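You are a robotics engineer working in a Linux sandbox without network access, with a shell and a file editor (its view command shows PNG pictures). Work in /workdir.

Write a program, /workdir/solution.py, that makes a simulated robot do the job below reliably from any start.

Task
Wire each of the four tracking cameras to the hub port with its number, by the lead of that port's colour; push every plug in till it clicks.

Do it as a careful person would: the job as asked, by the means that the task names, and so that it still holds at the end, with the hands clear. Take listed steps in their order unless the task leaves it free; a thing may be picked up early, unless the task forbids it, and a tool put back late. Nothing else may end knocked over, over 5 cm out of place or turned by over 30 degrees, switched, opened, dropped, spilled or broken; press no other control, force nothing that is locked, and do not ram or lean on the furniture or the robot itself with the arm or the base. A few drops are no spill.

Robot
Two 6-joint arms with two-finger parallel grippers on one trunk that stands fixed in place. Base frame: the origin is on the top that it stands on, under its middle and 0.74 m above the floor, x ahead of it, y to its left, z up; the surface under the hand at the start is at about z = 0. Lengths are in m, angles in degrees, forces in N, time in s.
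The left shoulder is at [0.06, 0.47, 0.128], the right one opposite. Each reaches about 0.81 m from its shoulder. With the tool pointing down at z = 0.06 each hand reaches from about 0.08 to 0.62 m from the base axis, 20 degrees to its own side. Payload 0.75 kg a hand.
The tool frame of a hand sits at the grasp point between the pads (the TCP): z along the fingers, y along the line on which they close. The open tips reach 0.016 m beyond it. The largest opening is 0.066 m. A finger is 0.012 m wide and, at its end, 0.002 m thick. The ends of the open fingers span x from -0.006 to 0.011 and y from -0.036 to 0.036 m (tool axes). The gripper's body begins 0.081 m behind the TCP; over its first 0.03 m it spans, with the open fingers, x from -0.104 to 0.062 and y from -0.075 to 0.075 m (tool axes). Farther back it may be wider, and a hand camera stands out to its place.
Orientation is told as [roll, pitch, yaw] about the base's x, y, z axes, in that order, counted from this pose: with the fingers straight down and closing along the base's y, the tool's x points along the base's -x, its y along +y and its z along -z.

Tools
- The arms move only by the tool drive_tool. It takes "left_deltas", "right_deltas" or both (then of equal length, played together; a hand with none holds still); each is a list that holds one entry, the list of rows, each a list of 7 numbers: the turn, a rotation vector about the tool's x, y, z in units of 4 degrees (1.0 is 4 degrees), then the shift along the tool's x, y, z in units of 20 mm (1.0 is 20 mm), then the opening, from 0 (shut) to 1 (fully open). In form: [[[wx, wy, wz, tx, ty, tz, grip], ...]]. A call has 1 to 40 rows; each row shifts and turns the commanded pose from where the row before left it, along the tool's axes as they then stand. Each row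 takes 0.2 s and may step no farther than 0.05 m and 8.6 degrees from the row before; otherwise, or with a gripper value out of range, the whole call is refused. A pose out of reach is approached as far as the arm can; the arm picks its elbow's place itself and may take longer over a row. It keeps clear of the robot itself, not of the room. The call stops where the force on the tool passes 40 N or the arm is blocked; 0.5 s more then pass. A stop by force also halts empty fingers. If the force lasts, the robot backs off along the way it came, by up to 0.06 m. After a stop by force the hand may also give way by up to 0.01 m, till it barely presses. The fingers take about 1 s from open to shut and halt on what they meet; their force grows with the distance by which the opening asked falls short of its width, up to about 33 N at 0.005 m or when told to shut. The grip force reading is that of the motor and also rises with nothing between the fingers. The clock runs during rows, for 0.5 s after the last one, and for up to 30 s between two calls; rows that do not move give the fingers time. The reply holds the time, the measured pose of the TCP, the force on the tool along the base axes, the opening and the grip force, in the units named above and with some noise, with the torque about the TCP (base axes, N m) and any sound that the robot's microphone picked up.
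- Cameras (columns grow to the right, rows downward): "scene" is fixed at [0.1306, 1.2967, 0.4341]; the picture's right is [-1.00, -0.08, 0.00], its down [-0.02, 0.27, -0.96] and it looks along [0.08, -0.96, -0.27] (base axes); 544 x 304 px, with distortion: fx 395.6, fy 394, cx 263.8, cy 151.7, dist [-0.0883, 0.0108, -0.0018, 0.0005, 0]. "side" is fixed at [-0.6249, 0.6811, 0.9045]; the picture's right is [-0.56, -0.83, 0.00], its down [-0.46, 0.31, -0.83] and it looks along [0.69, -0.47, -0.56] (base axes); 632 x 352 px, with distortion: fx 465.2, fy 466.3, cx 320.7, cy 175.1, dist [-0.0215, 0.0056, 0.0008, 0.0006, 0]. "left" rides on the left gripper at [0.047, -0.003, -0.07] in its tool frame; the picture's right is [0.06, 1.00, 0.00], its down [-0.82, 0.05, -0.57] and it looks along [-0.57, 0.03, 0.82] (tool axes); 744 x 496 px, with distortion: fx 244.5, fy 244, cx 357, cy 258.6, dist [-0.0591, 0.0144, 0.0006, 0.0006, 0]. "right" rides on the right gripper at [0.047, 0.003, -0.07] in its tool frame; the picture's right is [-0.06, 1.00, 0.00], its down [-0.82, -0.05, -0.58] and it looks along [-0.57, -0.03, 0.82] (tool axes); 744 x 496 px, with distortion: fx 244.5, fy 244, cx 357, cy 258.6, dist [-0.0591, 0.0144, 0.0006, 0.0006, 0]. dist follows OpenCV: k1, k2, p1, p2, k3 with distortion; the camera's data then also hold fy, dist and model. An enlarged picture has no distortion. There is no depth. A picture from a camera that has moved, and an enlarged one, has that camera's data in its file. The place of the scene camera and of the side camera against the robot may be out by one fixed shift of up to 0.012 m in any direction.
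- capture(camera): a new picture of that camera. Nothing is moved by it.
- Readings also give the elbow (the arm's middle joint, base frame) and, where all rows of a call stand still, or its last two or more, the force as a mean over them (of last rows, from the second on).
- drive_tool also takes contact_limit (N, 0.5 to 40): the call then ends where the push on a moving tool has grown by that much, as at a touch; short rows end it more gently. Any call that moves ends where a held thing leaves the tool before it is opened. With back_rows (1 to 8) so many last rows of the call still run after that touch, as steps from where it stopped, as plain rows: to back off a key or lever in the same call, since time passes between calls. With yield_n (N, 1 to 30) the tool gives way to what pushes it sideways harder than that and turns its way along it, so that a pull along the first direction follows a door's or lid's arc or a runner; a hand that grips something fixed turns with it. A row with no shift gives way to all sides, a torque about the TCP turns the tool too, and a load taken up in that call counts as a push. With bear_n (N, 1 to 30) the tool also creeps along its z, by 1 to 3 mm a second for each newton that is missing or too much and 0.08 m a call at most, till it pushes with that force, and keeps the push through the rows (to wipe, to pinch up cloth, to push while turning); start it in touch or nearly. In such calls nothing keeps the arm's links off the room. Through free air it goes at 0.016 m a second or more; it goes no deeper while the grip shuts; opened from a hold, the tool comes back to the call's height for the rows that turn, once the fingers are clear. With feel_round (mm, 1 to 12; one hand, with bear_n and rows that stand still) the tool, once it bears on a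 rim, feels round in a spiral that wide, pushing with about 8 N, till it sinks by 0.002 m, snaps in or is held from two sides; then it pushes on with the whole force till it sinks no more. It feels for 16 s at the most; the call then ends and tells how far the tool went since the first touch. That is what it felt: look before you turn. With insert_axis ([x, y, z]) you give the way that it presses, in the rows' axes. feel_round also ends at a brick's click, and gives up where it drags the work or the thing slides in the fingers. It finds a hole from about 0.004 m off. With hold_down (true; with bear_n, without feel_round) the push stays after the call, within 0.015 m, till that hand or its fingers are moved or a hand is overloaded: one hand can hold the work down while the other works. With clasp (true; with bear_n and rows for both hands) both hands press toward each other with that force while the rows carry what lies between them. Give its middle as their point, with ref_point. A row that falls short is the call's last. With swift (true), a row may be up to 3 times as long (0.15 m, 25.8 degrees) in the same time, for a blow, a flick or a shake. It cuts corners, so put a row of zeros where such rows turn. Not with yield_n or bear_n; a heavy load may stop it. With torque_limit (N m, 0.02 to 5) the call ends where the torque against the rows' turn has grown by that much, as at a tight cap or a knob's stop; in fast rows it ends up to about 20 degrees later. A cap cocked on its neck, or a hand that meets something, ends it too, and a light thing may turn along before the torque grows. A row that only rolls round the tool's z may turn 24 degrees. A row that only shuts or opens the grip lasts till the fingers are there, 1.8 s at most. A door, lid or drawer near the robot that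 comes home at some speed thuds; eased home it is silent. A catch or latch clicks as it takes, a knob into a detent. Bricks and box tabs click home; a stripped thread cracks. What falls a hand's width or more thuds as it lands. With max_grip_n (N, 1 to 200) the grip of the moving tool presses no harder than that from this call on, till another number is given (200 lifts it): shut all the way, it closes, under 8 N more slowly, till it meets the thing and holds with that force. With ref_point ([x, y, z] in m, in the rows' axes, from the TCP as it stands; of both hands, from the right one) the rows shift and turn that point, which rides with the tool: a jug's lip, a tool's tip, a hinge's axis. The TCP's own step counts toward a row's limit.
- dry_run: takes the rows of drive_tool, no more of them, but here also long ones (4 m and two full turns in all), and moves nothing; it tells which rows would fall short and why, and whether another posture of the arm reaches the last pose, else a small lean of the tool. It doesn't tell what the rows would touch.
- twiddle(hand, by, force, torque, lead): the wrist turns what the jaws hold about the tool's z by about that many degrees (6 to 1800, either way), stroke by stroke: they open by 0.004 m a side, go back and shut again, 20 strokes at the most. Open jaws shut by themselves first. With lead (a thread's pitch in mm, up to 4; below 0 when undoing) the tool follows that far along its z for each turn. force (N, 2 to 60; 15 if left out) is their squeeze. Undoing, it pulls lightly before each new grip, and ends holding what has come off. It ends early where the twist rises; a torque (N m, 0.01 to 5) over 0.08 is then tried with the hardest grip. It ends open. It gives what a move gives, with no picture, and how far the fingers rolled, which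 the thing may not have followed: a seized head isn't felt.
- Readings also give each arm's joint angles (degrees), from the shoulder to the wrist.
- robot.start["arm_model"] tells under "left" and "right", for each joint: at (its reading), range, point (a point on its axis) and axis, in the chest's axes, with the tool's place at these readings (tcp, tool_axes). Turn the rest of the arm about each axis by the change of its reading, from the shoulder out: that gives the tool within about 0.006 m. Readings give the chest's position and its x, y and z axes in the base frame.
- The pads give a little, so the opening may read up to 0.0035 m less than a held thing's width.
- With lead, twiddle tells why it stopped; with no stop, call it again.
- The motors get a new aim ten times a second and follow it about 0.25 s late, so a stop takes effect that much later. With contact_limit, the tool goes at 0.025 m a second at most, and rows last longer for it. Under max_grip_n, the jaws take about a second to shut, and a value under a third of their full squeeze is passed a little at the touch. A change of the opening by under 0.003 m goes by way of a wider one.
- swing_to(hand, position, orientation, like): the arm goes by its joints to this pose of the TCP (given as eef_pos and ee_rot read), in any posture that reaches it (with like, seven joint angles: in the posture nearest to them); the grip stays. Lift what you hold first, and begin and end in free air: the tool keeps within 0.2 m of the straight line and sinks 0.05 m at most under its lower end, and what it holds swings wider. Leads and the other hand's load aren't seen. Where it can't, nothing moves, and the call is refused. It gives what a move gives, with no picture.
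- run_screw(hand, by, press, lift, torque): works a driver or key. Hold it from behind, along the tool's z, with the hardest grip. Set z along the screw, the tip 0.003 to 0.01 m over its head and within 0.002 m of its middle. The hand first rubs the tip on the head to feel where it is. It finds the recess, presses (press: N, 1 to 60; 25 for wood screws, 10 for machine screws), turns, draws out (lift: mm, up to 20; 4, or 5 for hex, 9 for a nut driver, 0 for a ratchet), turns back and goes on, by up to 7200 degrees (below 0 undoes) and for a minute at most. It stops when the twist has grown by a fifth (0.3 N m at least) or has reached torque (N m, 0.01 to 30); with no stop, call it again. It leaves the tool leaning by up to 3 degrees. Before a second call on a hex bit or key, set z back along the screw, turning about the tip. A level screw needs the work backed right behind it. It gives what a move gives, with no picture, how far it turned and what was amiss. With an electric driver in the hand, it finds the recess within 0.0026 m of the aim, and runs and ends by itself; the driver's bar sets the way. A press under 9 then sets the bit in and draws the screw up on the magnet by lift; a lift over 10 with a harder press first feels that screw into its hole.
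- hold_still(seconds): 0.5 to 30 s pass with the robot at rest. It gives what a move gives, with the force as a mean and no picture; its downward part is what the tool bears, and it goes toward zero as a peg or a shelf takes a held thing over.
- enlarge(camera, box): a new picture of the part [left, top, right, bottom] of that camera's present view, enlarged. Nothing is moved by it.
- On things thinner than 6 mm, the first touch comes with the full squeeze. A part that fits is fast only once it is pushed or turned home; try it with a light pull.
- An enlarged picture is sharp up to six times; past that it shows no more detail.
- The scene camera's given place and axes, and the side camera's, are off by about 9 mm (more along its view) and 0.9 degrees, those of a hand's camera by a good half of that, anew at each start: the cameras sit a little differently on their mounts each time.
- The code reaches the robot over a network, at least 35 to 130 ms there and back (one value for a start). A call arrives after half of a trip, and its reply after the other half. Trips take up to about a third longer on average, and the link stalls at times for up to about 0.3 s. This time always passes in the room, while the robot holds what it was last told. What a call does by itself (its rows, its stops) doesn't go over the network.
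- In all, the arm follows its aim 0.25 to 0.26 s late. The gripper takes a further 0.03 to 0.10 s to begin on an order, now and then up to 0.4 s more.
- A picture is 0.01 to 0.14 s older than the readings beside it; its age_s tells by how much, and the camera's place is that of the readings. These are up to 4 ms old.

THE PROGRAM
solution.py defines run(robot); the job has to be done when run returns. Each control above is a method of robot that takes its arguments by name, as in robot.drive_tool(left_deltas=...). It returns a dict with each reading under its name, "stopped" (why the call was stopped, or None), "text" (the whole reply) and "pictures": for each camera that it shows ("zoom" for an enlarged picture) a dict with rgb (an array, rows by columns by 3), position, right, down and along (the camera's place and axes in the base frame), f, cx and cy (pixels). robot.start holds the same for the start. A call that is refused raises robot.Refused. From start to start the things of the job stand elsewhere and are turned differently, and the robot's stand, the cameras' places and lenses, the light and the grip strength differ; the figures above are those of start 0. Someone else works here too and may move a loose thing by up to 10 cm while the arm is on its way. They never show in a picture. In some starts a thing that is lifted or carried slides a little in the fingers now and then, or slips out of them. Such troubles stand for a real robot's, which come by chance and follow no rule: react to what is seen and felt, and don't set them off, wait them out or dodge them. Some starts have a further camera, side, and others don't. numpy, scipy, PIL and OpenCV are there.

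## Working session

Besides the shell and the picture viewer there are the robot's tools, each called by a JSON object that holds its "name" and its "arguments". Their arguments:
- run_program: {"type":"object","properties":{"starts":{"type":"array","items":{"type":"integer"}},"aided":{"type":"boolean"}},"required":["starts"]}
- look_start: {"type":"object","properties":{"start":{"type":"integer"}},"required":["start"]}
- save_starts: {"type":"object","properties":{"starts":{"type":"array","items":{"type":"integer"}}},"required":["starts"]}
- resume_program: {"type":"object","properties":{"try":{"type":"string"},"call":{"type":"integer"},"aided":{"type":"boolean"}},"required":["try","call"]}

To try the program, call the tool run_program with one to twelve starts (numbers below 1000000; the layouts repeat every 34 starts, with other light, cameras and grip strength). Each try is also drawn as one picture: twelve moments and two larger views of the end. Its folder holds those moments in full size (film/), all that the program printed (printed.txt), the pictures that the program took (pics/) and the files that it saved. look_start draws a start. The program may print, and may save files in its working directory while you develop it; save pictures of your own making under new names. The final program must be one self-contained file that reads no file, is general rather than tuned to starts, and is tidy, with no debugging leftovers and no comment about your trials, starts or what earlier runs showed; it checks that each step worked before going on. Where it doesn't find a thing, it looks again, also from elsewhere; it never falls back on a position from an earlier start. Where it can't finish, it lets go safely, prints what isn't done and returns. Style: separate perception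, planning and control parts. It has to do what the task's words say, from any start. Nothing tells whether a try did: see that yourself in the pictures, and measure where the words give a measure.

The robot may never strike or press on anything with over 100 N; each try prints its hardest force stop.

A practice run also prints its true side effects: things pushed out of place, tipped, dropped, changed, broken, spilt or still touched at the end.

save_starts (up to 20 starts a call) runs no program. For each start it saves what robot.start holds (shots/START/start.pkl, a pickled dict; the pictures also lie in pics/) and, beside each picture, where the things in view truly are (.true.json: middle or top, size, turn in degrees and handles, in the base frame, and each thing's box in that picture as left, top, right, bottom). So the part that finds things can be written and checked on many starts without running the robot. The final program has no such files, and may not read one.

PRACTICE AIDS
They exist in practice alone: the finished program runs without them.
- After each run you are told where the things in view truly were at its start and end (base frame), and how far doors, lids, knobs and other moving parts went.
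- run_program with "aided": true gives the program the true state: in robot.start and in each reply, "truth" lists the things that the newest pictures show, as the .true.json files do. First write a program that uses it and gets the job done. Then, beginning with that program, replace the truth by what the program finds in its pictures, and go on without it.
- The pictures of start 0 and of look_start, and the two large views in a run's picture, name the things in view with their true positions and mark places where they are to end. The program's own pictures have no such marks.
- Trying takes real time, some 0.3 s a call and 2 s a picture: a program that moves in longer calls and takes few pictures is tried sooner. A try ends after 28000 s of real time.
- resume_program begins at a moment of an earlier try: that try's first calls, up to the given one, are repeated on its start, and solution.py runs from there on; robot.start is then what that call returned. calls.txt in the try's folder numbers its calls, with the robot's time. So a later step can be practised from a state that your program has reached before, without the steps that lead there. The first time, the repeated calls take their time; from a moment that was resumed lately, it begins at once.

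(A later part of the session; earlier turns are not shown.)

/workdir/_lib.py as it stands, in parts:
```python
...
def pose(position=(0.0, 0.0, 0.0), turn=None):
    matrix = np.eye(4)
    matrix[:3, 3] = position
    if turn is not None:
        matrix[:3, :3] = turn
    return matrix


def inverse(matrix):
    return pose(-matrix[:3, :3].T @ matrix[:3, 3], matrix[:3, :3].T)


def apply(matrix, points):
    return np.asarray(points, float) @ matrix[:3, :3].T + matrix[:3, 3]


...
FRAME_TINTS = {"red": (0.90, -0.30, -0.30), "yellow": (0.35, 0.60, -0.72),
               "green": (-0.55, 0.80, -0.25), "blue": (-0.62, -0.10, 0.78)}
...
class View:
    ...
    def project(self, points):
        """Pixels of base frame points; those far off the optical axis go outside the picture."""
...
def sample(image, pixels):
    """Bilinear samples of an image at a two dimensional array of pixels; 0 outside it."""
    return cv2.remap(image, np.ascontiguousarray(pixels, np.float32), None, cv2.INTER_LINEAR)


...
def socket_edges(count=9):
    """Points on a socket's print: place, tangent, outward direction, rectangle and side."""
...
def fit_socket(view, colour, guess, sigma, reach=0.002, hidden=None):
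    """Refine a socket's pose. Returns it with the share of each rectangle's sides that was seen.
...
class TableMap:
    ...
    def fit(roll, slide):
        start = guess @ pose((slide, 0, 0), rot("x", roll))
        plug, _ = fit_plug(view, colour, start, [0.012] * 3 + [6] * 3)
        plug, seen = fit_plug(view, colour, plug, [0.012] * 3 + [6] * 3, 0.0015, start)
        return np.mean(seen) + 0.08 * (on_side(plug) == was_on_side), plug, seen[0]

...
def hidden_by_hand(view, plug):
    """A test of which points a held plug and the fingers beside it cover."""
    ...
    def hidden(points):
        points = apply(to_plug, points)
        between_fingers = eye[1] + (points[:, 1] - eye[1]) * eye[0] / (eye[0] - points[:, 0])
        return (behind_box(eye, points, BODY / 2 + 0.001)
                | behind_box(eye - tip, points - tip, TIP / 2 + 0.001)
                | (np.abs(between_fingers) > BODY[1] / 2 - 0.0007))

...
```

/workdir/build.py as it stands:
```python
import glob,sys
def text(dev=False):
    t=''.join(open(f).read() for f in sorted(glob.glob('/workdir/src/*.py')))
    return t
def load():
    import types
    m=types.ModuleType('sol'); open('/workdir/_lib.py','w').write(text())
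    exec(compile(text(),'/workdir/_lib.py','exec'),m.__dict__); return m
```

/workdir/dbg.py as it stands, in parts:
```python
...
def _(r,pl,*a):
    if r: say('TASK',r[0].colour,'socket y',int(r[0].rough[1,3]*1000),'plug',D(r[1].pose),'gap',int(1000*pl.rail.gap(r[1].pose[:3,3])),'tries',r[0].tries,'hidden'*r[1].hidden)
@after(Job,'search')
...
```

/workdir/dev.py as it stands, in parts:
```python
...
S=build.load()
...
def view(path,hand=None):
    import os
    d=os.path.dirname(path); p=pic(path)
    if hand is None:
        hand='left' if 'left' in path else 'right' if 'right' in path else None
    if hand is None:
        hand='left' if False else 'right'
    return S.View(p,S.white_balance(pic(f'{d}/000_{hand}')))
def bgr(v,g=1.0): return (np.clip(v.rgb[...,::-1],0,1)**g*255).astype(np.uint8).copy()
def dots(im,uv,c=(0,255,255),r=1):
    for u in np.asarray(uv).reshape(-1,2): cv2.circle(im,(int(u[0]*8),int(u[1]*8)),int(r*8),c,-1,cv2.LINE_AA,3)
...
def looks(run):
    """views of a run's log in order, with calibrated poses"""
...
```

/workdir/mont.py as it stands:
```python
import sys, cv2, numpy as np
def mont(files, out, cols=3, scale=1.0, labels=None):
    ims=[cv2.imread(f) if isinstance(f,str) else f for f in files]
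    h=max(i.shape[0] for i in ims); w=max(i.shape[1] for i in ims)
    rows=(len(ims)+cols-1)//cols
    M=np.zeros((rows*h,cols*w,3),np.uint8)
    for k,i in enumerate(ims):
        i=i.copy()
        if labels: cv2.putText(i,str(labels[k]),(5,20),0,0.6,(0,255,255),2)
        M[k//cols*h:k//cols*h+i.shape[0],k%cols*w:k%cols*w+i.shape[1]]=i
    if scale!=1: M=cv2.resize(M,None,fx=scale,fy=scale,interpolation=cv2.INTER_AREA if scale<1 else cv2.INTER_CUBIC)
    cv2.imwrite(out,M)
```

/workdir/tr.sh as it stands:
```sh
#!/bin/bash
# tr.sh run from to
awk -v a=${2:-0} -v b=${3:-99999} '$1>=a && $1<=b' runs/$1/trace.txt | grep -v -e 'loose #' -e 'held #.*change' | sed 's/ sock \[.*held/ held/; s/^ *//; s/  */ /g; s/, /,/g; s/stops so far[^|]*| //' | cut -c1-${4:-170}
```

View /workdir/v/a.png

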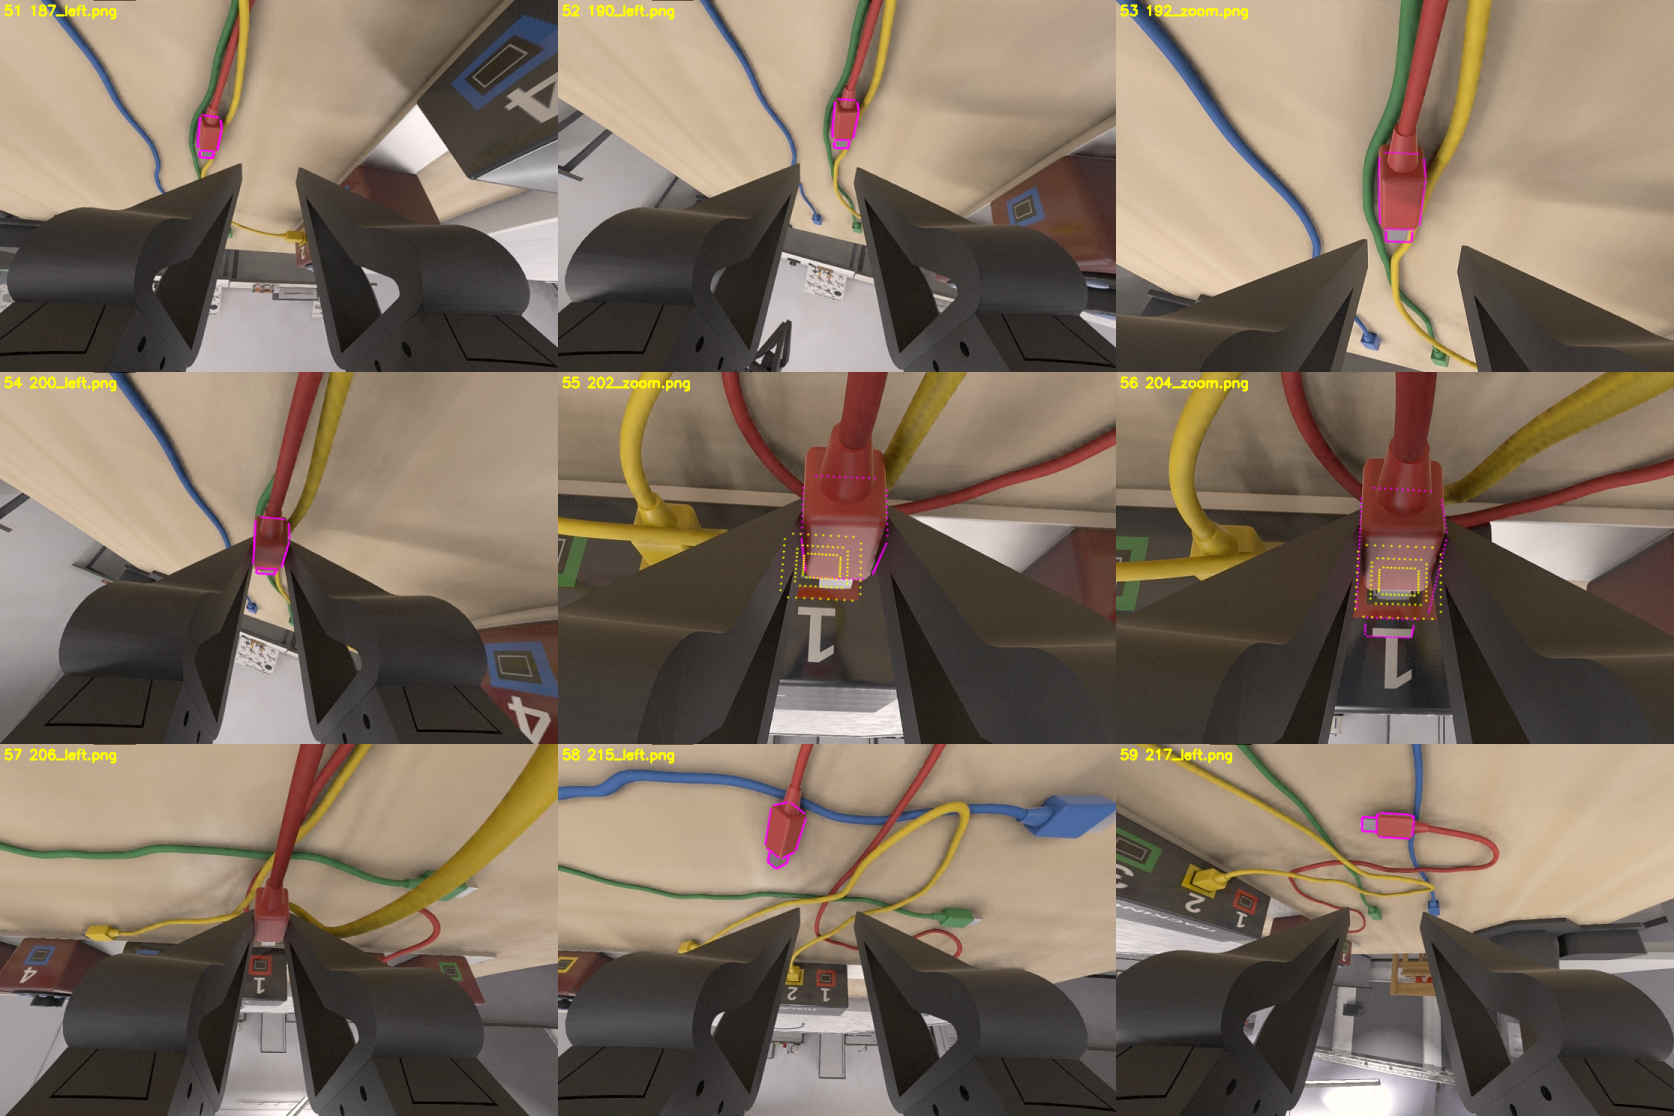

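View /workdir/runs/021_start6/film.png

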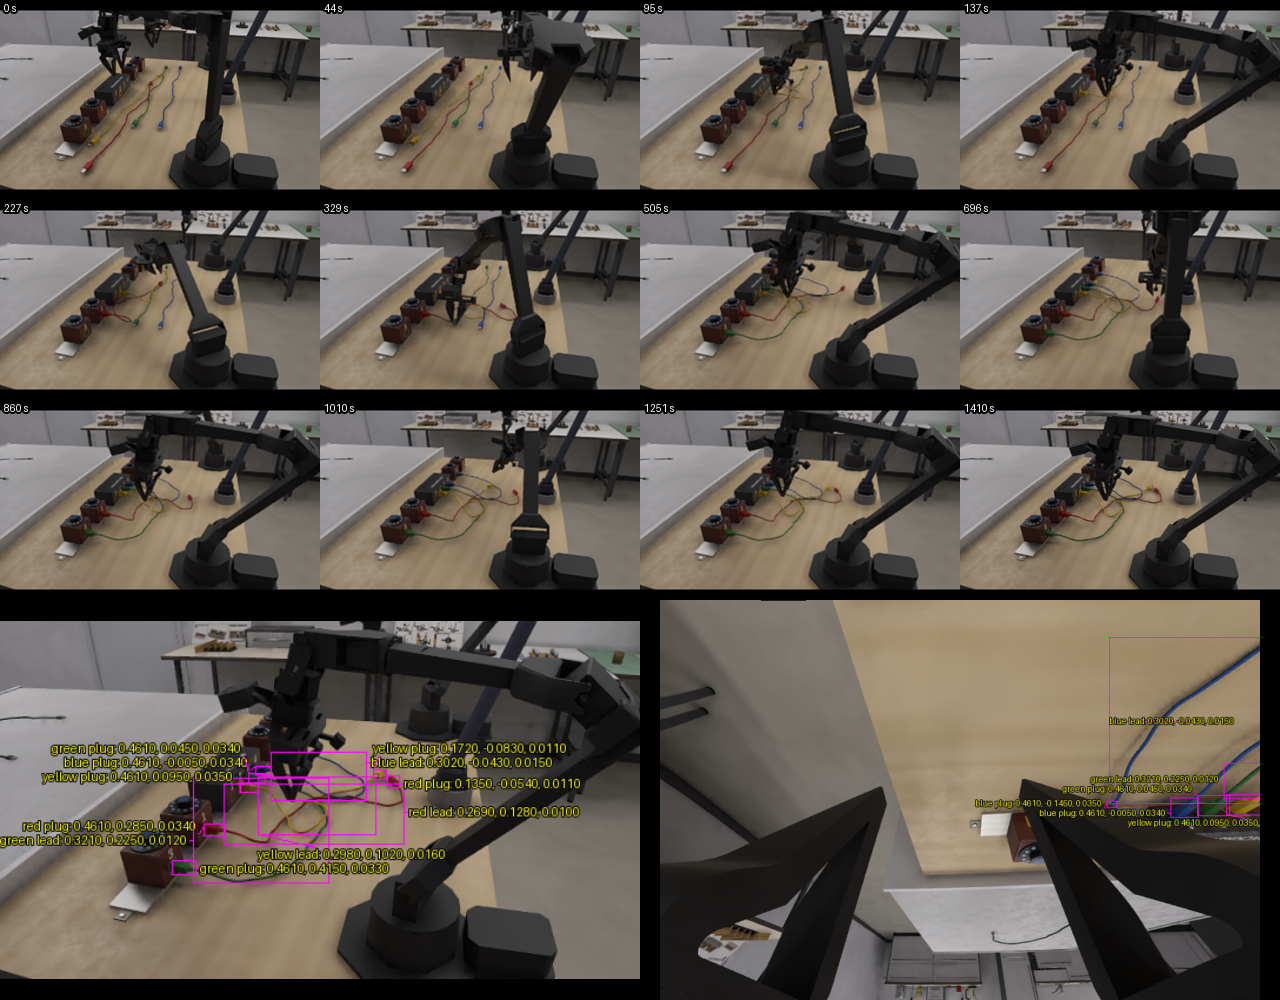

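```bash
cd /workdir && ./tr.sh 021_start6 1255 99999 150 | tail -12; echo; ./tr.sh 021_start8 0 99999 130 | grep -E 'TASK|shift|pull|FAIL|home|NOT|cover|TRAP|INSP|False|pop|AGAIN|SEARCH' | cut -c1-110 | sed 's/socket y//; s/ plug / /' | awk 'NR<=140'
```

```text
1358 c913 PUSHED AGAIN blue True 3 0
1371 c920 shut 0.016
1372 c921 bear 16 4 [-20.6,17.4,7.7] spare 77
1374 c923 PUSHED AGAIN yellow True 4 1
1382 c929 shut 0.016
1383 c930 bear 16 4 [-21.2,20.7,9.4] spare 53
1386 c932 ! move short left [457.3,50.4,76.7] [178,28,178] wanted [443.1,43.1,96.5] [179,29,178]
1386 c932 PUSHED AGAIN green True 4 1
1389 c934 sockets #240 [('r',474,144,37)]
1395 c936 sockets #241 [('r',479,141,37),('y',471,-274,39)]
1404 c939 sockets #242 [('r',466,142,34),('y',468,-273,30)]
1404 c939 INSPECTED True

53 c32 SEARCHED []
53 c32 TASK green  361 [433.9,266.2,7.5] [0,0,96] gap 31 tries 0 
53 c32 shift ('left','grasp(-90,28,0)','[340.0,120.0,7.5] [0,0,96]')
75 c51 TASK green  -7 [460.0,-379.3,7.5] [0,0,-83] gap 21 tries 0 
75 c51 shift ('right','grasp(90,15,0)','[380.0,-380.0,7.5] [0,0,-56]')
82 c54 TASK green  -7 [458.4,-481.3,8.3] [0,-3,-99] gap 25 tries 1 
82 c54 shift ('right','grasp(180,25,0)','[340.0,-400.0,7.5] [0,0,-99]')
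102 c72 TASK yellow  -328 [427.2,-301.2,7.5] [0,0,-85] gap 52 tries 0 
102 c72 shift ('right','grasp(90,28,0)','[360.0,-160.0,7.5] [0,0,-85]')
122 c90 TASK yellow  -328 [360.0,-160.0,6.4] [0,0,-85] gap 116 tries 1 
124 c93 TASK yellow  -328 [360.0,-160.0,6.4] [0,0,-85] gap 116 tries 1 
150 c115 home True [13.3,-0.5,-1.0]
153 c118 TASK yellow  41 [415.0,345.9,7.5] [0,0,90] gap 48 tries 0 
153 c118 shift ('left','grasp(-90,28,0)','[360.0,180.0,7.5] [0,0,90]')
158 c121 TASK yellow  41 [403.5,237.5,5.3] [2,-1,71] gap 62 tries 1 
163 c124 TASK yellow  41 [403.5,237.5,5.3] [2,-1,71] gap 62 tries 1 
187 c145 home True [12.6,-0.2,-1.4]
189 c148 TASK green  361 [340.0,120.0,7.3] [0,0,96] gap 129 tries 1 
193 c151 TASK green  361 [340.0,120.0,7.3] [0,0,96] gap 129 tries 1 
197 c153 TASK green  361 [312.5,182.3,7.0] [0,1,129] gap 155 tries 2 
224 c174 home True [14.5,-0.1,-3.4]
226 c177 TASK green  -7 [340.0,-400.0,4.2] [0,0,-99] gap 142 tries 2 
233 c181 TASK green  -7 [340.0,-400.0,4.2] [0,0,-99] gap 142 tries 2 
244 c185 TASK green  -7 [315.7,-194.5,7.5] [0,0,-76] gap 161 tries 3 
270 c208 home True [13.5,0.2,-2.1]
272 c211 TASK red  91 [411.6,-169.0,7.5] [0,0,-85] gap 64 tries 0 
281 c215 TASK red  91 [411.6,-169.0,7.5] [0,0,-85] gap 64 tries 0 
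334 c238 home False [12.0,-9.8,2.2]
337 c241 held NOT FOUND #74
337 c241 sight False off [-40.7,-1.3,2.1] held [4.9,0.1,10.0] [179,-30,-180]
337 c241 lined False
346 c249 TASK red  91 [355.6,118.9,7.5] [0,0,1] gap 113 tries 1 
348 c251 TASK red  91 [299.5,98.7,12.6] [107,-3,45] gap 170 tries 2 
348 c251 shift ('right','grasp(90,40,0)','[280.0,20.0,7.5] [0,0,45]')
358 c254 TASK red  91 [299.8,102.9,4.7] [110,-1,46] gap 169 tries 3 
358 c254 shift ('left','grasp(90,-15,0)','[240.0,120.0,4.7] [0,0,46]')
381 c266 TASK red  91 [288.2,109.5,4.7] [0,0,46] gap 181 tries 4 
392 c269 TASK red  91 [293.7,100.7,12.1] [110,-2,47] gap 175 tries 5 
392 c269 shift ('left','grasp(90,-15,0)','[240.0,120.0,7.5] [0,0,47]')
420 c288 TASK red  231 [384.9,478.8,7.5] [0,0,92] gap 75 tries 0 
429 c292 TASK red  231 [384.9,478.8,7.5] [0,0,92] gap 75 tries 0 
457 c315 home True [14.1,0.5,-2.8]
459 c318 TASK red  91 [208.0,168.0,7.5] [0,0,47] gap 260 tries 6 
466 c322 TASK blue  -196 [165.5,-238.4,7.5] [0,0,-94] gap 312 tries 0 
472 c326 TASK blue  -196 [165.5,-238.4,7.5] [0,0,-94] gap 312 tries 0 
499 c347 home True [14.6,-0.5,-2.0]
501 c350 TASK blue  -57 [210.6,409.8,7.5] [0,0,84] gap 251 tries 0 
504 c352 shift ('left','grasp(0,25,0)','[220.0,200.0,7.5] [0,0,84]')
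514 c356 TASK blue  -57 [199.5,299.3,7.5] [0,0,84] gap 265 tries 1 
514 c357 shift ('left','grasp(0,25,0)','[200.0,200.0,7.5] [0,0,84]')
534 c376 TASK blue  -57 [200.0,200.0,6.2] [0,0,84] gap 267 tries 2 
543 c380 TASK blue  -57 [200.0,200.0,6.2] [0,0,84] gap 267 tries 2 
547 c382 TASK blue  -57 [206.7,211.6,1.2] [-3,0,63] gap 260 tries 3 
571 c403 home True [15.3,-0.5,-2.0]
573 c406 TASK red  91 [248.0,12.9,7.5] [0,0,6] gap 223 tries 7 
581 c409 TASK red  91 [212.0,-65.2,14.7] [-2,-1,47] gap 261 tries 8 
584 c411 TASK red  91 [211.1,-61.7,16.6] [111,-10,53] gap 262 tries 9 
584 c411 shift ('left','grasp(-90,40,0)','[220.0,0.0,7.5] [0,0,53]')
599 c422 GRIP FAILED
599 c422 TASK red  91 [213.5,-66.4,18.6] [114,-9,53] gap 260 tries 10 
607 c425 pull 1 ('right','grasp(0,10,0)','[203.1,-114.0,3.0] [0,0,97]',[-0.05,-0.05,0.0])
611 c427 pulled False
615 c429 TASK red  91 [230.1,-72.6,7.5] [0,0,48] gap 243 tries 11 
623 c432 TASK red  91 [218.8,-70.6,16.5] [111,-11,48] gap 255 tries 12 
623 c432 shift ('left','grasp(-90,40,0)','[220.0,0.0,7.5] [0,0,48]')
638 c443 GRIP FAILED
638 c443 TASK red  91 [227.3,-81.8,12.0] [94,-9,46] gap 246 tries 13 
638 c443 shift ('left','grasp(-90,40,0)','[220.0,0.0,7.5] [0,0,46]')
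640 c445 TASK red  91 [225.8,-75.7,17.0] [-13,-8,39] gap 248 tries 14 
640 c445 shift ('left','grasp(180,25,0)','[200.0,-20.0,7.5] [0,0,39]')
654 c455 GRIP FAILED
654 c455 TASK red  91 [219.3,-75.7,14.6] [90,0,42] gap 254 tries 15 
663 c458 pull 1 None
686 c474 SEARCHED []
686 c474 TASK red  91 [227.7,-80.2,7.5] [0,0,46] gap 246 tries 16 
694 c477 TASK red  91 [225.7,-71.5,15.1] [14,-2,40] gap 248 tries 17 
694 c477 shift ('left','grasp(180,38,0)','[200.0,-20.0,7.5] [0,0,40]')
703 c481 closed in False [9.3,6.6,12.1]
703 c481 TASK red  91 [219.7,-78.2,16.8] [-2,-1,40] gap 254 tries 18 
711 c483 TASK red  91 [225.6,-72.2,15.3] [110,-12,41] gap 248 tries 19 
711 c483 shift ('left','grasp(-90,40,0)','[220.0,0.0,7.5] [0,0,41]')
728 c497 ! left heard: pop
734 c501 TASK red  91 [188.0,40.0,7.5] [0,0,41] gap 283 tries 20 
738 c503 TASK red  91 [176.0,45.4,16.6] [101,-5,30] gap 294 tries 21 
743 c505 shift ('right','grasp(90,40,0)','[220.0,20.0,7.5] [0,0,30]')
766 c525 TASK red  91 [228.0,-12.0,6.7] [0,0,30] gap 244 tries 22 
786 c537 GRIP FAILED
786 c537 TASK red  91 [229.4,-19.0,10.7] [90,0,21] gap 243 tries 23 
786 c537 shift ('right','grasp(90,40,0)','[280.0,-20.0,7.5] [0,0,21]')
796 c542 closed in False [6.0,-6.0,27.2]
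796 c542 TASK red  91 [221.9,-23.1,6.8] [-3,-2,26] gap 250 tries 24 
815 c553 GRIP FAILED
815 c553 TASK red  91 [221.0,-26.5,18.4] [90,0,21] gap 251 tries 25 
815 c553 shift ('right','grasp(90,40,0)','[200.0,20.0,7.5] [0,0,21]')
826 c558 closed in False [4.5,-6.3,27.4]
826 c558 TASK red  91 [222.1,-26.7,7.0] [-4,-2,27] gap 250 tries 26 
830 c560 pull 1 None
867 c583 SEARCHED []
867 c583 TASK red  91 [224.0,-34.6,7.5] [0,0,19] gap 249 tries 27 
872 c587 closed in False [-12.2,1.8,25.0]
872 c587 TASK red  91 [224.6,-29.3,14.6] [112,-3,21] gap 248 tries 28 
872 c587 shift ('right','grasp(90,40,0)','[200.0,20.0,7.5] [0,0,21]')
883 c592 closed in False [3.1,-11.0,23.3]
883 c592 TASK red  91 [221.3,-26.4,6.6] [1,-2,27] gap 251 tries 29 
904 c605 GRIP FAILED
925 c615 INSPECTED False
945 c627 SEARCHED []
945 c627 TASK blue  -196 [337.8,-192.2,7.5] [0,0,-4] gap 139 tries 1 
967 c648 home True [13.8,-0.6,-0.9]
987 c659 INSPECTED True
1000 c668 PUSHED AGAIN yellow True 5 0
1010 c677 PUSHED AGAIN blue True 5 0
1024 c687 PUSHED AGAIN green True 3 1
1036 c696 PUSHED AGAIN red True 3 1
1051 c706 PUSHED AGAIN blue True 5 0
1061 c715 PUSHED AGAIN green True 5 0
1077 c725 PUSHED AGAIN yellow True 3 1
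1093 c732 INSPECTED True
```

```bash
cd /workdir && for r in runs/01[5-9]_* runs/021_*; do t=$r/trace.txt; [ -f $t ] || continue; echo "$(basename $r) onside_shifts=$(grep -cE "shift \('(left|right)', 'grasp\(-?90,(40|-15)," $t) badhold=$(grep -c 'lined False$' $t) miss=$(grep -c 'home False' $t) downs=$(grep -c 'set down' $t) end=$(tail -1 $t | awk '{print $1}')"; done; python3 - <<'E'
import pickle,numpy as np
s=pickle.load(open('/workdir/shots/0/start.pkl','rb'))
m=s['arm_model']['left']
for k in m: print(k,np.round(m[k],3).tolist())
E
```

```text
018_start0 onside_shifts=0 badhold=0 miss=2 downs=4 end=527
018_start1 onside_shifts=0 badhold=0 miss=1 downs=19 end=883
018_start19 onside_shifts=0 badhold=0 miss=2 downs=10 end=852
018_start3 onside_shifts=4 badhold=0 miss=0 downs=11 end=788
019_start0 onside_shifts=0 badhold=0 miss=0 downs=2 end=876
019_start2 onside_shifts=0 badhold=0 miss=0 downs=5 end=956
021_start10 onside_shifts=0 badhold=1 miss=2 downs=4 end=544
021_start11 onside_shifts=0 badhold=3 miss=5 downs=8 end=757
021_start12 onside_shifts=0 badhold=6 miss=9 downs=10 end=911
021_start5 onside_shifts=0 badhold=1 miss=2 downs=6 end=606
021_start6 onside_shifts=24 badhold=2 miss=0 downs=20 end=1404
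021_start7 onside_shifts=0 badhold=1 miss=0 downs=4 end=487
021_start8 onside_shifts=11 badhold=1 miss=1 downs=8 end=1093
021_start9 onside_shifts=0 badhold=2 miss=4 downs=5 end=672
at [37.51, -4.33, 0.0, 82.48, -0.03, 102.97, 37.3]
range [[-175.0, 175.0], [-104.0, 70.0], [0.0, 0.0], [2.0, 178.0], [-175.0, 175.0], [-105.0, 126.0], [-175.0, 175.0]]
point [[0.06, 0.47, -0.048], [0.06, 0.47, 0.0], [0.06, 0.47, 0.0], [0.089, 0.448, 0.304], [0.244, 0.328, 0.345], [0.322, 0.269, 0.365], [0.32, 0.27, 0.261]]
axis [[0.0, 0.0, -1.0], [0.609, 0.793, 0.0], [0.0, 0.0, 0.0], [0.609, 0.793, 0.0], [-0.776, 0.596, -0.205], [0.609, 0.793, 0.0], [0.015, -0.012, 1.0]]Traceback (most recent call last):
  File "<stdin>", line 4, in <module>
    return _wrapfunc(a, 'round', decimals=decimals, out=out)
    return _wrapit(obj, method, *args, **kwds)
    result = getattr(arr, method)(*args, **kwds)
numpy._core._exceptions._UFuncOutputCastingError: Cannot cast ufunc 'multiply' output from dtype('float64') to dtype('bool') with casting rule 'same_kind'
```

```bash
cd /workdir && cat dev.py | head -60; cat x9.py; cat mk.py; ./tr.sh 021_start8 281 350 170
```

```text
import build,json,cv2,pickle,glob,time,numpy as np
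from mont import mont
np.set_printoptions(precision=4,suppress=True,linewidth=200)
S=build.load()
def pic(path):
    path=path.replace('.png','')
    d={k:(np.array(v) if isinstance(v,list) else v) for k,v in json.load(open(path+'.json')).items()}
    d['rgb']=cv2.imread(path+'.png')[...,::-1].copy(); return d
def view(path,hand=None):
    import os
    d=os.path.dirname(path); p=pic(path)
    if hand is None:
        hand='left' if 'left' in path else 'right' if 'right' in path else None
    if hand is None:
        hand='left' if False else 'right'
    return S.View(p,S.white_balance(pic(f'{d}/000_{hand}')))
def bgr(v,g=1.0): return (np.clip(v.rgb[...,::-1],0,1)**g*255).astype(np.uint8).copy()
def dots(im,uv,c=(0,255,255),r=1):
    for u in np.asarray(uv).reshape(-1,2): cv2.circle(im,(int(u[0]*8),int(u[1]*8)),int(r*8),c,-1,cv2.LINE_AA,3)
def desc(T): return '%s %s'%(np.round(T[:3,3]*1000,1),np.round(S.Rotation.from_matrix(T[:3,:3]).as_euler('xyz',degrees=True),1))
def truth(start):
    out={}
    for f in glob.glob(f'/workdir/shots/{start%34}/pics/000_*.true.json'):
        for t in json.load(open(f))['things']:
            if 'plug' in t['name']: out[(t['name'].split()[0],tuple(t['centre']))]=t
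    return [(k[0],np.array(k[1]),S.wrap(t['yaw']+90),t) for k,t in sorted(out.items())]
def looks(run):
    """views of a run's log in order, with calibrated poses"""
    import re
    files=sorted((f for f in glob.glob(f'{run}/pics/*.png') if not f.split('/')[-1].startswith('000')),key=lambda f:int(f.split('/')[-1].split('_')[0]))
    log=pickle.load(open(f'{run}/log.pkl','rb'))
    def get(d):
        v=view(files[d['n']],d['hand']); v.place(d['pose']); v.file=files[d['n']]; v.hand=d['hand']; return v
    return log,get
# test of push_again: pull the 3rd and 7th plug out a little after the click
_push=Entry.push_home; _cnt=[0]
def push(e):
    r=_push(e)
    if r:
        _cnt[0]+=1
        if _cnt[0] in (3,7):
            p=e.hand.pops; start=e.hand.tool
            for i in range(12):
                e.hand.drive([np.r_[0,0,0,e.hand.aimed_turn.T@(-e.way*0.0025)/0.02]])
                say('PULL',np.round(e.offset()*1000,1).tolist(),e.hand.pops,e.hand.reply[e.hand.name+'_wrist_force'])
                if e.hand.pops>p: break
            e.hand.tool=start
    return r
Entry.push_home=push
import sys,build
t=build.text()
for f in sys.argv[1:]: t+=open(f).read()
open('/workdir/solution.py','w').write(t); compile(t,'s','exec')
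281 c214 sockets #66 [('r',476,89,37)]
281 c215 TASK red socket y 91 plug [411.6,-169.0,7.5] [0,0,-85] gap 64 tries 0 
281 c215 take left grasp(0,42,17) clear 15
285 c217 lying #68 red [406.9,-169.6,10.1] [0,-1,-92] 0.9
287 c219 lying #69 red [405.7,-169.4,11.3] [0,-1,-92] 0.75
291 c223 closed in True [-1.4,-1.9,1.0]
292 c224 shut 0.0159
297 c228 sight True off [-49.6,4.5,23.9] held [4.4,-0.1,12.2] [177,-32,-177]
299 c230 sight True off [-31.4,-3.0,5.2] held [4.9,0.1,10.0] [179,-30,-180]
301 c232 sight True off [-17.1,0.6,1.0] held [4.9,0.1,10.0] [179,-30,-180]
304 c236 lined True [-4.3,-0.4,0.8]
321 c237 ! left the left tool went since the first touch: [0.0153,0.0026,0.0067] | stopped in row 2 (left hand): it sank and bears again,or is held from two sides; the co
321 c237 bear 16 2 [4.2,-4.7,1.8] spare 84
334 c238 ! left the left tool went since the first touch: [-0.0013,-0.0015,0.0018] | stopped in row 2 (left hand): the force on the tool passed its limit at 40 N 
334 c238 bear 22 2 [1.8,-3.8,1.2] spare 76
334 c238 home False [12.0,-9.8,2.2]
337 c241 held NOT FOUND #74
337 c241 sight False off [-40.7,-1.3,2.1] held [4.9,0.1,10.0] [179,-30,-180]
337 c241 lined False
344 c247 ! left stopped in row 4 (left hand): LIMIT
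346 c249 set down [346.2,118.6,19.1] [-180,42,-179]
346 c249 TASK red socket y 91 plug [355.6,118.9,7.5] [0,0,1] gap 113 tries 1 
346 c249 take left grasp(0,25,0) clear 54
348 c251 lying #76 red [299.5,98.7,12.6] [107,-3,45] 0.7
348 c251 TASK red socket y 91 plug [299.5,98.7,12.6] [107,-3,45] gap 170 tries 2 
348 c251 shift ('right','grasp(90,40,0)','[280.0,20.0,7.5] [0,0,45]')
```

```bash
cd /workdir; cat t17.py; cat st1.py; python3 st1.py 021 | cut -c1-150 | head -100
```

```text
from dev import *
import sys,re
ims=[];labs=[];rows=[]
for run in sys.argv[1:]:
    log,get=looks('runs/'+run); held=None; tools={}; prev=None
    for i,(tag,kw) in enumerate(log):
        if tag=='look': tools[kw['view']['n']]=kw['tool']
        if tag=='plug' and kw['kind']=='held': held=S.inverse(tools[kw['view']['n']])@kw['plug']; colour=kw['colour']; hn=kw['view']['n']
        if tag=='socket' and held is not None and kw['view']['n'] in (hn,hn+1):
            n=kw['view']['n']; v=get(kw['view'])
            if 'zoom' not in v.file: continue
            old=kw['socket']; hid=S.hidden_by_hand(v,tools[n]@held)
            t=time.time(); new=S.measure_socket(v,colour,old,hid); t=time.time()-t
            gap=-S.apply(S.inverse(old),S.apply(tools[n]@held,(S.NOSE,0,0)))[0]
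            d=None if new is None else (S.inverse(old)@new)[:3,3]*1000
            seen=None if new is None else S.fit_socket(v,colour,new,[1e-5]*3+[.01]*3,0.0005,hid)[1]
            rows.append((gap,*(d if d is not None else [np.nan]*3)))
            if gap<0.036 and (d is None or np.linalg.norm(d)>1.5):
                im=bgr(v,0.6); c=v.project(old[:3,3])
                dots(im,v.project(S.apply(old,S.socket_edges()[0])),(0,255,255),0.7)
                if new is not None: dots(im,v.project(S.apply(new,S.socket_edges()[0])),(255,0,255),1.1)
                x,y=int(np.clip(c[0]-110,0,524)),int(np.clip(c[1]-110,0,286))
                ims.append(im[y:y+210,x:x+220]); labs.append('%s %d %s'%(run[9:],n,None if d is None else np.round(d).astype(int).tolist()))
R=np.array(rows); print(t,len(R),len(ims))
for lo,hi in ((0,.022),(.022,.036),(.036,1)):
    r=R[(R[:,0]>lo)&(R[:,0]<=hi)]; print(lo,len(r),'none',np.isnan(r[:,1]).sum(),np.round(np.nanpercentile(r[:,1:],[10,50,90],axis=0).T,1).tolist())
mont(ims[:40],'v/a.png',8,0.9,labs[:40])
import re,sys,glob,numpy as np
rows=[]
for f in sorted(sum((glob.glob('runs/%s_*/trace.txt'%r) for r in sys.argv[1:]),[])):
    L=open(f).read().split('\n'); lined=None; went=[]; 
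    for l in L:
        m=re.search(r'lined True (\[.*\])',l)
        if m: lined=np.array(eval(m[1])); went=[]; t0=float(l.split()[0])
        m=re.search(r'! (\w+) the \w+ tool went since the first touch: (\[.*?\])',l)
        if m: went.append(np.array(eval(m[2]))*1000); hand=m[1]
        m=re.search(r'bear (\d+) (\w+) (\[.*\]) spare (-?\d+)',l)
        if m: spare=int(m[4]); force=eval(m[3])
        m=re.search(r'sight True off.* held (\[.*?\]) (\[.*?\])',l)
        if m: held=eval(m[1]); hp=eval(m[2])[1]
        m=re.search(r'home (\w+) (\[.*\])',l)
        if m and went:
            off=np.array(eval(m[2])); rows.append((spare,f.split('/')[1],hand[0],m[1][0],hp,held[2],np.round(off-sum(went)-lined*[0,1,1],1).tolist(),np.round(off,1).tolist(),len(went),int(float(l.split()[0])-t0)))
for r in sorted(rows): print(*[str(x).replace(' ','') for x in r])
22 021_start8 r T -36 12.3 [4.7,-0.6,-2.1] [13.5,0.2,-2.1] 1 4
23 021_start10 r T -25 13.8 [7.0,3.8,-1.9] [13.2,3.3,-0.9] 1 4
31 021_start11 l T -26 11.5 [2.3,-2.0,-3.7] [8.3,-2.5,-2.9] 1 4
32 021_start5 l F -31 14.5 [0.5,-2.0,-2.0] [1.2,-2.5,2.2] 1 10
32 021_start7 r T -27 16.2 [5.0,-0.8,-2.8] [15.6,-0.1,-2.5] 2 8
33 021_start12 r T -25 15.8 [7.2,0.8,-1.3] [13.4,0.5,-0.7] 1 4
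35 021_start5 l T -31 14.6 [5.2,0.1,-2.6] [13.8,0.2,-1.0] 1 5
36 021_start9 l T -28 12.4 [6.4,-0.7,-1.0] [12.8,-0.9,-0.6] 1 4
37 021_start6 r T -40 14.3 [7.9,0.8,-1.3] [14.3,1.2,-0.8] 1 4
40 021_start11 r F -19 12.5 [4.6,8.1,-2.4] [5.7,7.4,-3.0] 2 26
40 021_start11 r T -42 16.1 [8.4,4.5,-2.6] [14.6,4.4,-1.8] 1 5
43 021_start8 l T -26 17.4 [6.3,-0.2,-2.2] [12.6,-0.2,-1.4] 1 4
48 021_start11 r F -25 13.1 [3.8,5.1,-2.8] [5.3,7.1,-3.2] 2 19
52 021_start5 r F -20 20.9 [0.0,11.0,-3.1] [12.2,10.7,-0.1] 2 23
53 021_start11 r T -29 13.5 [11.2,2.1,2.6] [17.2,2.2,3.4] 1 4
54 021_start6 l T -32 13.2 [1.3,-0.4,-3.0] [13.6,0.1,-2.9] 1 4
57 021_start12 l T -22 12.0 [6.6,-0.5,-2.1] [12.9,-0.7,-0.6] 1 4
58 021_start10 l T -19 12.0 [7.3,0.4,-1.3] [13.4,0.2,-0.8] 1 4
62 021_start7 l T -22 12.0 [4.9,0.6,-1.8] [13.7,0.7,-1.6] 1 4
68 021_start7 r T -23 16.5 [6.7,0.2,-1.9] [14.5,0.0,-2.2] 1 7
68 021_start8 r T -38 12.3 [3.0,-0.1,-1.7] [15.3,-0.5,-2.0] 1 5
68 021_start9 l T -25 12.9 [7.0,0.7,-2.3] [13.2,-0.7,-0.8] 1 4
69 021_start5 l T -26 19.0 [4.3,1.0,-1.7] [13.3,0.1,-0.5] 1 4
69 021_start9 r T -23 11.0 [5.6,-1.8,-2.8] [14.0,-1.8,-1.6] 1 4
70 021_start10 l F -26 12.9 [0.7,-2.8,-3.2] [2.6,-3.3,-2.1] 1 17
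70 021_start11 r F -30 13.5 [5.8,3.1,-0.7] [6.8,2.8,1.2] 2 35
76 021_start8 l F -30 10.0 [-2.0,-10.5,-7.1] [12.0,-9.8,2.2] 2 30
79 021_start6 l T -25 12.5 [6.8,-0.3,-2.3] [13.0,0.3,-1.2] 1 4
85 021_start9 r F -31 12.4 [1.2,0.9,-2.6] [2.0,1.4,-1.3] 1 17
86 021_start12 l F -18 8.9 [-7.3,-1.0,-1.1] [-5.8,-3.7,0.2] 1 17
86 021_start9 r F -28 12.4 [0.7,2.1,-3.7] [2.0,-0.7,-1.5] 1 18
91 021_start12 r T -31 14.2 [7.4,1.2,-0.9] [13.8,0.9,-0.9] 1 4
91 021_start9 r F -30 12.0 [0.9,5.5,-3.8] [1.4,6.3,-4.3] 1 18
92 021_start10 r T -32 15.3 [6.7,5.0,-1.1] [12.9,4.9,-1.0] 1 5
94 021_start12 l T -22 9.1 [-6.3,-0.8,-1.4] [6.1,-0.2,-5.3] 1 10
97 021_start12 l F -24 15.6 [-7.4,-2.5,-4.1] [3.4,-0.1,-5.2] 1 17
103 021_start5 r T -36 16.7 [6.0,-0.8,-2.0] [14.4,-0.7,-0.5] 1 10
105 021_start12 l F -26 8.8 [-5.9,-1.9,-1.5] [-4.8,-3.9,-1.2] 1 18
105 021_start12 l F -26 10.6 [-6.0,-3.7,-2.9] [-4.1,-4.3,-3.4] 1 17
109 021_start12 l F -27 15.0 [-5.7,-3.9,-2.3] [-4.3,-2.8,-1.5] 1 18
111 021_start12 l F -28 9.7 [-4.7,-3.3,-3.0] [-2.4,-3.5,-3.4] 1 18
113 021_start11 r T -36 12.2 [8.0,3.9,0.6] [14.2,4.5,2.0] 1 4
113 021_start12 l F -27 16.1 [-6.1,-3.9,-2.7] [-4.4,-4.3,-2.3] 1 18
115 021_start7 l T -29 14.0 [6.2,0.1,-1.5] [12.6,0.6,-1.6] 1 5
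117 021_start9 l T -30 10.8 [6.0,-1.3,-1.2] [12.0,-0.9,-1.2] 1 4
121 021_start6 r T -27 13.2 [7.5,0.7,-1.4] [13.7,0.6,-0.5] 1 4
124 021_start12 l F -31 10.0 [-5.1,-3.5,-2.6] [-3.0,-4.0,-3.6] 1 18
126 021_start12 l F -32 9.4 [-4.8,-4.7,-4.0] [-3.1,-1.6,-3.1] 1 18
129 021_start10 l T -39 13.3 [7.1,0.5,-3.6] [15.0,0.2,-2.1] 1 5
129 021_start11 l T -21 19.1 [6.7,0.3,-2.0] [12.7,0.4,-1.2] 1 4
133 021_start5 l T -37 10.9 [6.3,1.2,-0.2] [12.5,0.2,0.6] 1 3
144 021_start8 r T -24 12.9 [7.8,-0.3,-1.4] [14.6,-0.5,-2.0] 1 4
150 021_start8 r T -26 12.4 [7.8,-0.2,-1.4] [13.8,-0.6,-0.9] 1 4
168 021_start8 l T -24 13.8 [8.1,0.2,-2.3] [14.1,0.5,-2.8] 1 4
170 021_start9 r T -20 13.2 [7.3,-1.9,-1.5] [13.6,-2.3,-1.2] 1 4
172 021_start11 l F -16 12.0 [-0.9,-2.4,-4.2] [1.0,-2.9,-3.4] 1 17
180 021_start10 r T -25 13.7 [7.1,2.9,-1.2] [13.6,3.3,-1.6] 1 5
183 021_start11 r T -27 12.8 [9.0,3.8,-3.3] [15.2,3.2,-2.6] 1 5
191 021_start5 r T -26 12.5 [8.2,-1.4,-1.9] [14.4,-1.3,-1.1] 1 4
193 021_start11 l T -23 12.7 [6.7,0.5,-1.9] [12.3,0.5,-1.1] 1 4
195 021_start12 l T -22 12.4 [6.6,-0.5,-2.1] [13.3,-0.7,-1.7] 1 4
195 021_start6 l T -22 19.2 [7.3,0.5,-2.4] [13.8,0.6,-1.8] 1 4
195 021_start7 r T -28 13.4 [8.3,0.4,-1.5] [15.1,-0.3,-1.7] 1 5
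201 021_start12 r T -31 12.5 [8.3,0.5,-2.0] [14.2,0.7,-0.7] 1 4
201 021_start6 r T -26 14.0 [8.6,0.4,-2.1] [14.7,0.7,-2.2] 1 4
202 021_start7 l T -23 13.3 [7.2,1.1,-1.5] [13.3,0.7,-1.4] 1 4
213 021_start10 l T -25 13.8 [8.1,0.1,-2.2] [14.3,0.2,-1.7] 1 5
213 021_start9 l T -24 14.9 [7.6,-0.3,-1.7] [14.0,-0.3,-1.7] 1 4
214 021_start8 r T -24 12.9 [7.7,-0.2,-1.2] [13.3,-0.5,-1.0] 1 3
215 021_start11 l F -27 12.4 [-1.6,-3.0,-3.4] [-0.2,-3.3,-3.7] 1 17
218 021_start5 l T -26 13.4 [8.1,0.9,-1.2] [14.8,0.2,-1.6] 1 4
221 021_start8 l T -23 14.5 [7.9,0.5,-2.5] [14.5,-0.1,-3.4] 1 4
240 021_start6 l T -25 11.1 [8.0,0.6,-2.6] [14.1,0.7,-2.1] 1 4
241 021_start12 l T -18 12.2 [7.5,-1.0,-0.8] [13.7,-0.6,-1.9] 1 6
249 021_start11 r T -29 13.4 [9.6,2.8,0.5] [15.1,2.2,0.6] 1 4
254 021_start9 r F -23 12.8 [0.6,0.3,-4.3] [3.2,-0.1,-4.2] 1 18
257 021_start9 r T -25 11.1 [7.8,-2.8,-2.3] [13.7,-2.7,-2.1] 1 4
260 021_start10 r F -25 12.9 [-0.3,0.9,-6.8] [2.6,-0.0,-5.1] 1 18
264 021_start12 r T -25 12.9 [8.3,0.5,-1.3] [14.4,0.2,-2.0] 1 5
269 021_start5 r T -26 12.9 [8.1,-0.6,-1.2] [14.0,-0.9,-1.6] 1 4
269 021_start7 l T -23 16.6 [6.9,-1.7,-2.5] [12.8,-2.5,-2.6] 1 4
271 021_start10 r T -29 13.1 [7.8,2.3,-2.4] [13.8,3.1,-2.2] 1 4
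274 021_start7 r T -28 13.2 [9.1,-1.8,-2.0] [15.4,-1.1,-2.0] 1 4
278 021_start9 l T -25 13.4 [7.8,-0.6,-1.1] [13.5,-0.2,-0.9] 1 4
281 021_start10 l T -26 13.0 [8.8,0.1,-2.4] [14.6,0.2,-2.7] 1 4
283 021_start5 l T -26 12.8 [8.3,1.2,-2.1] [14.4,0.5,-1.4] 1 4
```

```bash
cd /workdir && cat > t18.py <<'E'
from dev import *
import sys,re
import itertools
def ms(view, colour, guess, hidden):
    points, _, outwards, ring, _ = S.socket_edges()
    points, inwards = points[ring < 2], (outwards * np.where(ring == 0, -1, 1)[:, None])[ring < 2]
    tint = view.rgb @ np.float32(S.FRAME_TINTS[colour])
    across = np.arange(-0.009, 0.0091, 0.0007)
    shifts = np.array(list(itertools.product((-0.006, 0, 0.006), across, across)))
    places = points + shifts[:, None]
    on, off = (S.sample(tint, view.project(S.apply(guess, places + step * inwards))) for step in (0.0007, -0.0007))
    visible = ~hidden(S.apply(guess, places.reshape(-1, 3))).reshape(on.shape)
    score = (np.clip(on - off, -0.03, 0.03) * visible).sum(axis=1)
    fits = [S.fit_socket(view, colour, guess @ S.pose(shift), [0.004] * 3 + [0.5] * 3, 0.0012, hidden) for shift in ((0, 0, 0), *shifts[np.argsort(-score)[:3]])]
    return max(fits, key=lambda fit: fit[1].sum())
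ims=[];labs=[]
for run in sys.argv[1:]:
    log,get=looks('runs/'+run); held=None; tools={}
    for i,(tag,kw) in enumerate(log):
        if tag=='look': tools[kw['view']['n']]=kw['tool']
        if tag=='plug' and kw['kind']=='held': held=S.inverse(tools[kw['view']['n']])@kw['plug']; colour=kw['colour']; hn=kw['view']['n']
        if tag=='socket' and held is not None and kw['view']['n'] in (hn,hn+1):
            n=kw['view']['n']; v=get(kw['view'])
            if 'zoom' not in v.file: continue
            old=kw['socket']; hid=S.hidden_by_hand(v,tools[n]@held)
            new,seen=ms(v,colour,old,hid)
            gap=-S.apply(S.inverse(old),S.apply(tools[n]@held,(S.NOSE,0,0)))[0]
            if gap<0.022 and (min(seen[:, :2].sum(), seen[:, 2:].sum())<=1.5 or n%5==0):
                im=bgr(v,0.6); c=v.project(old[:3,3])
                P=S.apply(new,S.socket_edges()[0]); h=hid(P)
                dots(im,v.project(P[~h]),(255,0,255),1.0); dots(im,v.project(P[h]),(0,255,255),0.6)
                x,y=int(np.clip(c[0]-110,0,524)),int(np.clip(c[1]-130,0,256))
                ims.append(cv2.resize(im[y:y+240,x:x+220],None,fx=1.3,fy=1.3)); labs.append('%s %d %s'%(run[9:],n,np.round(seen.sum(axis=0),1).tolist()))
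print(len(ims)); mont(ims[:24],'v/a.png',6,1,labs[:24])
E
python3 t18.py 021_start9 021_start12 021_start11
```

```text
16
```

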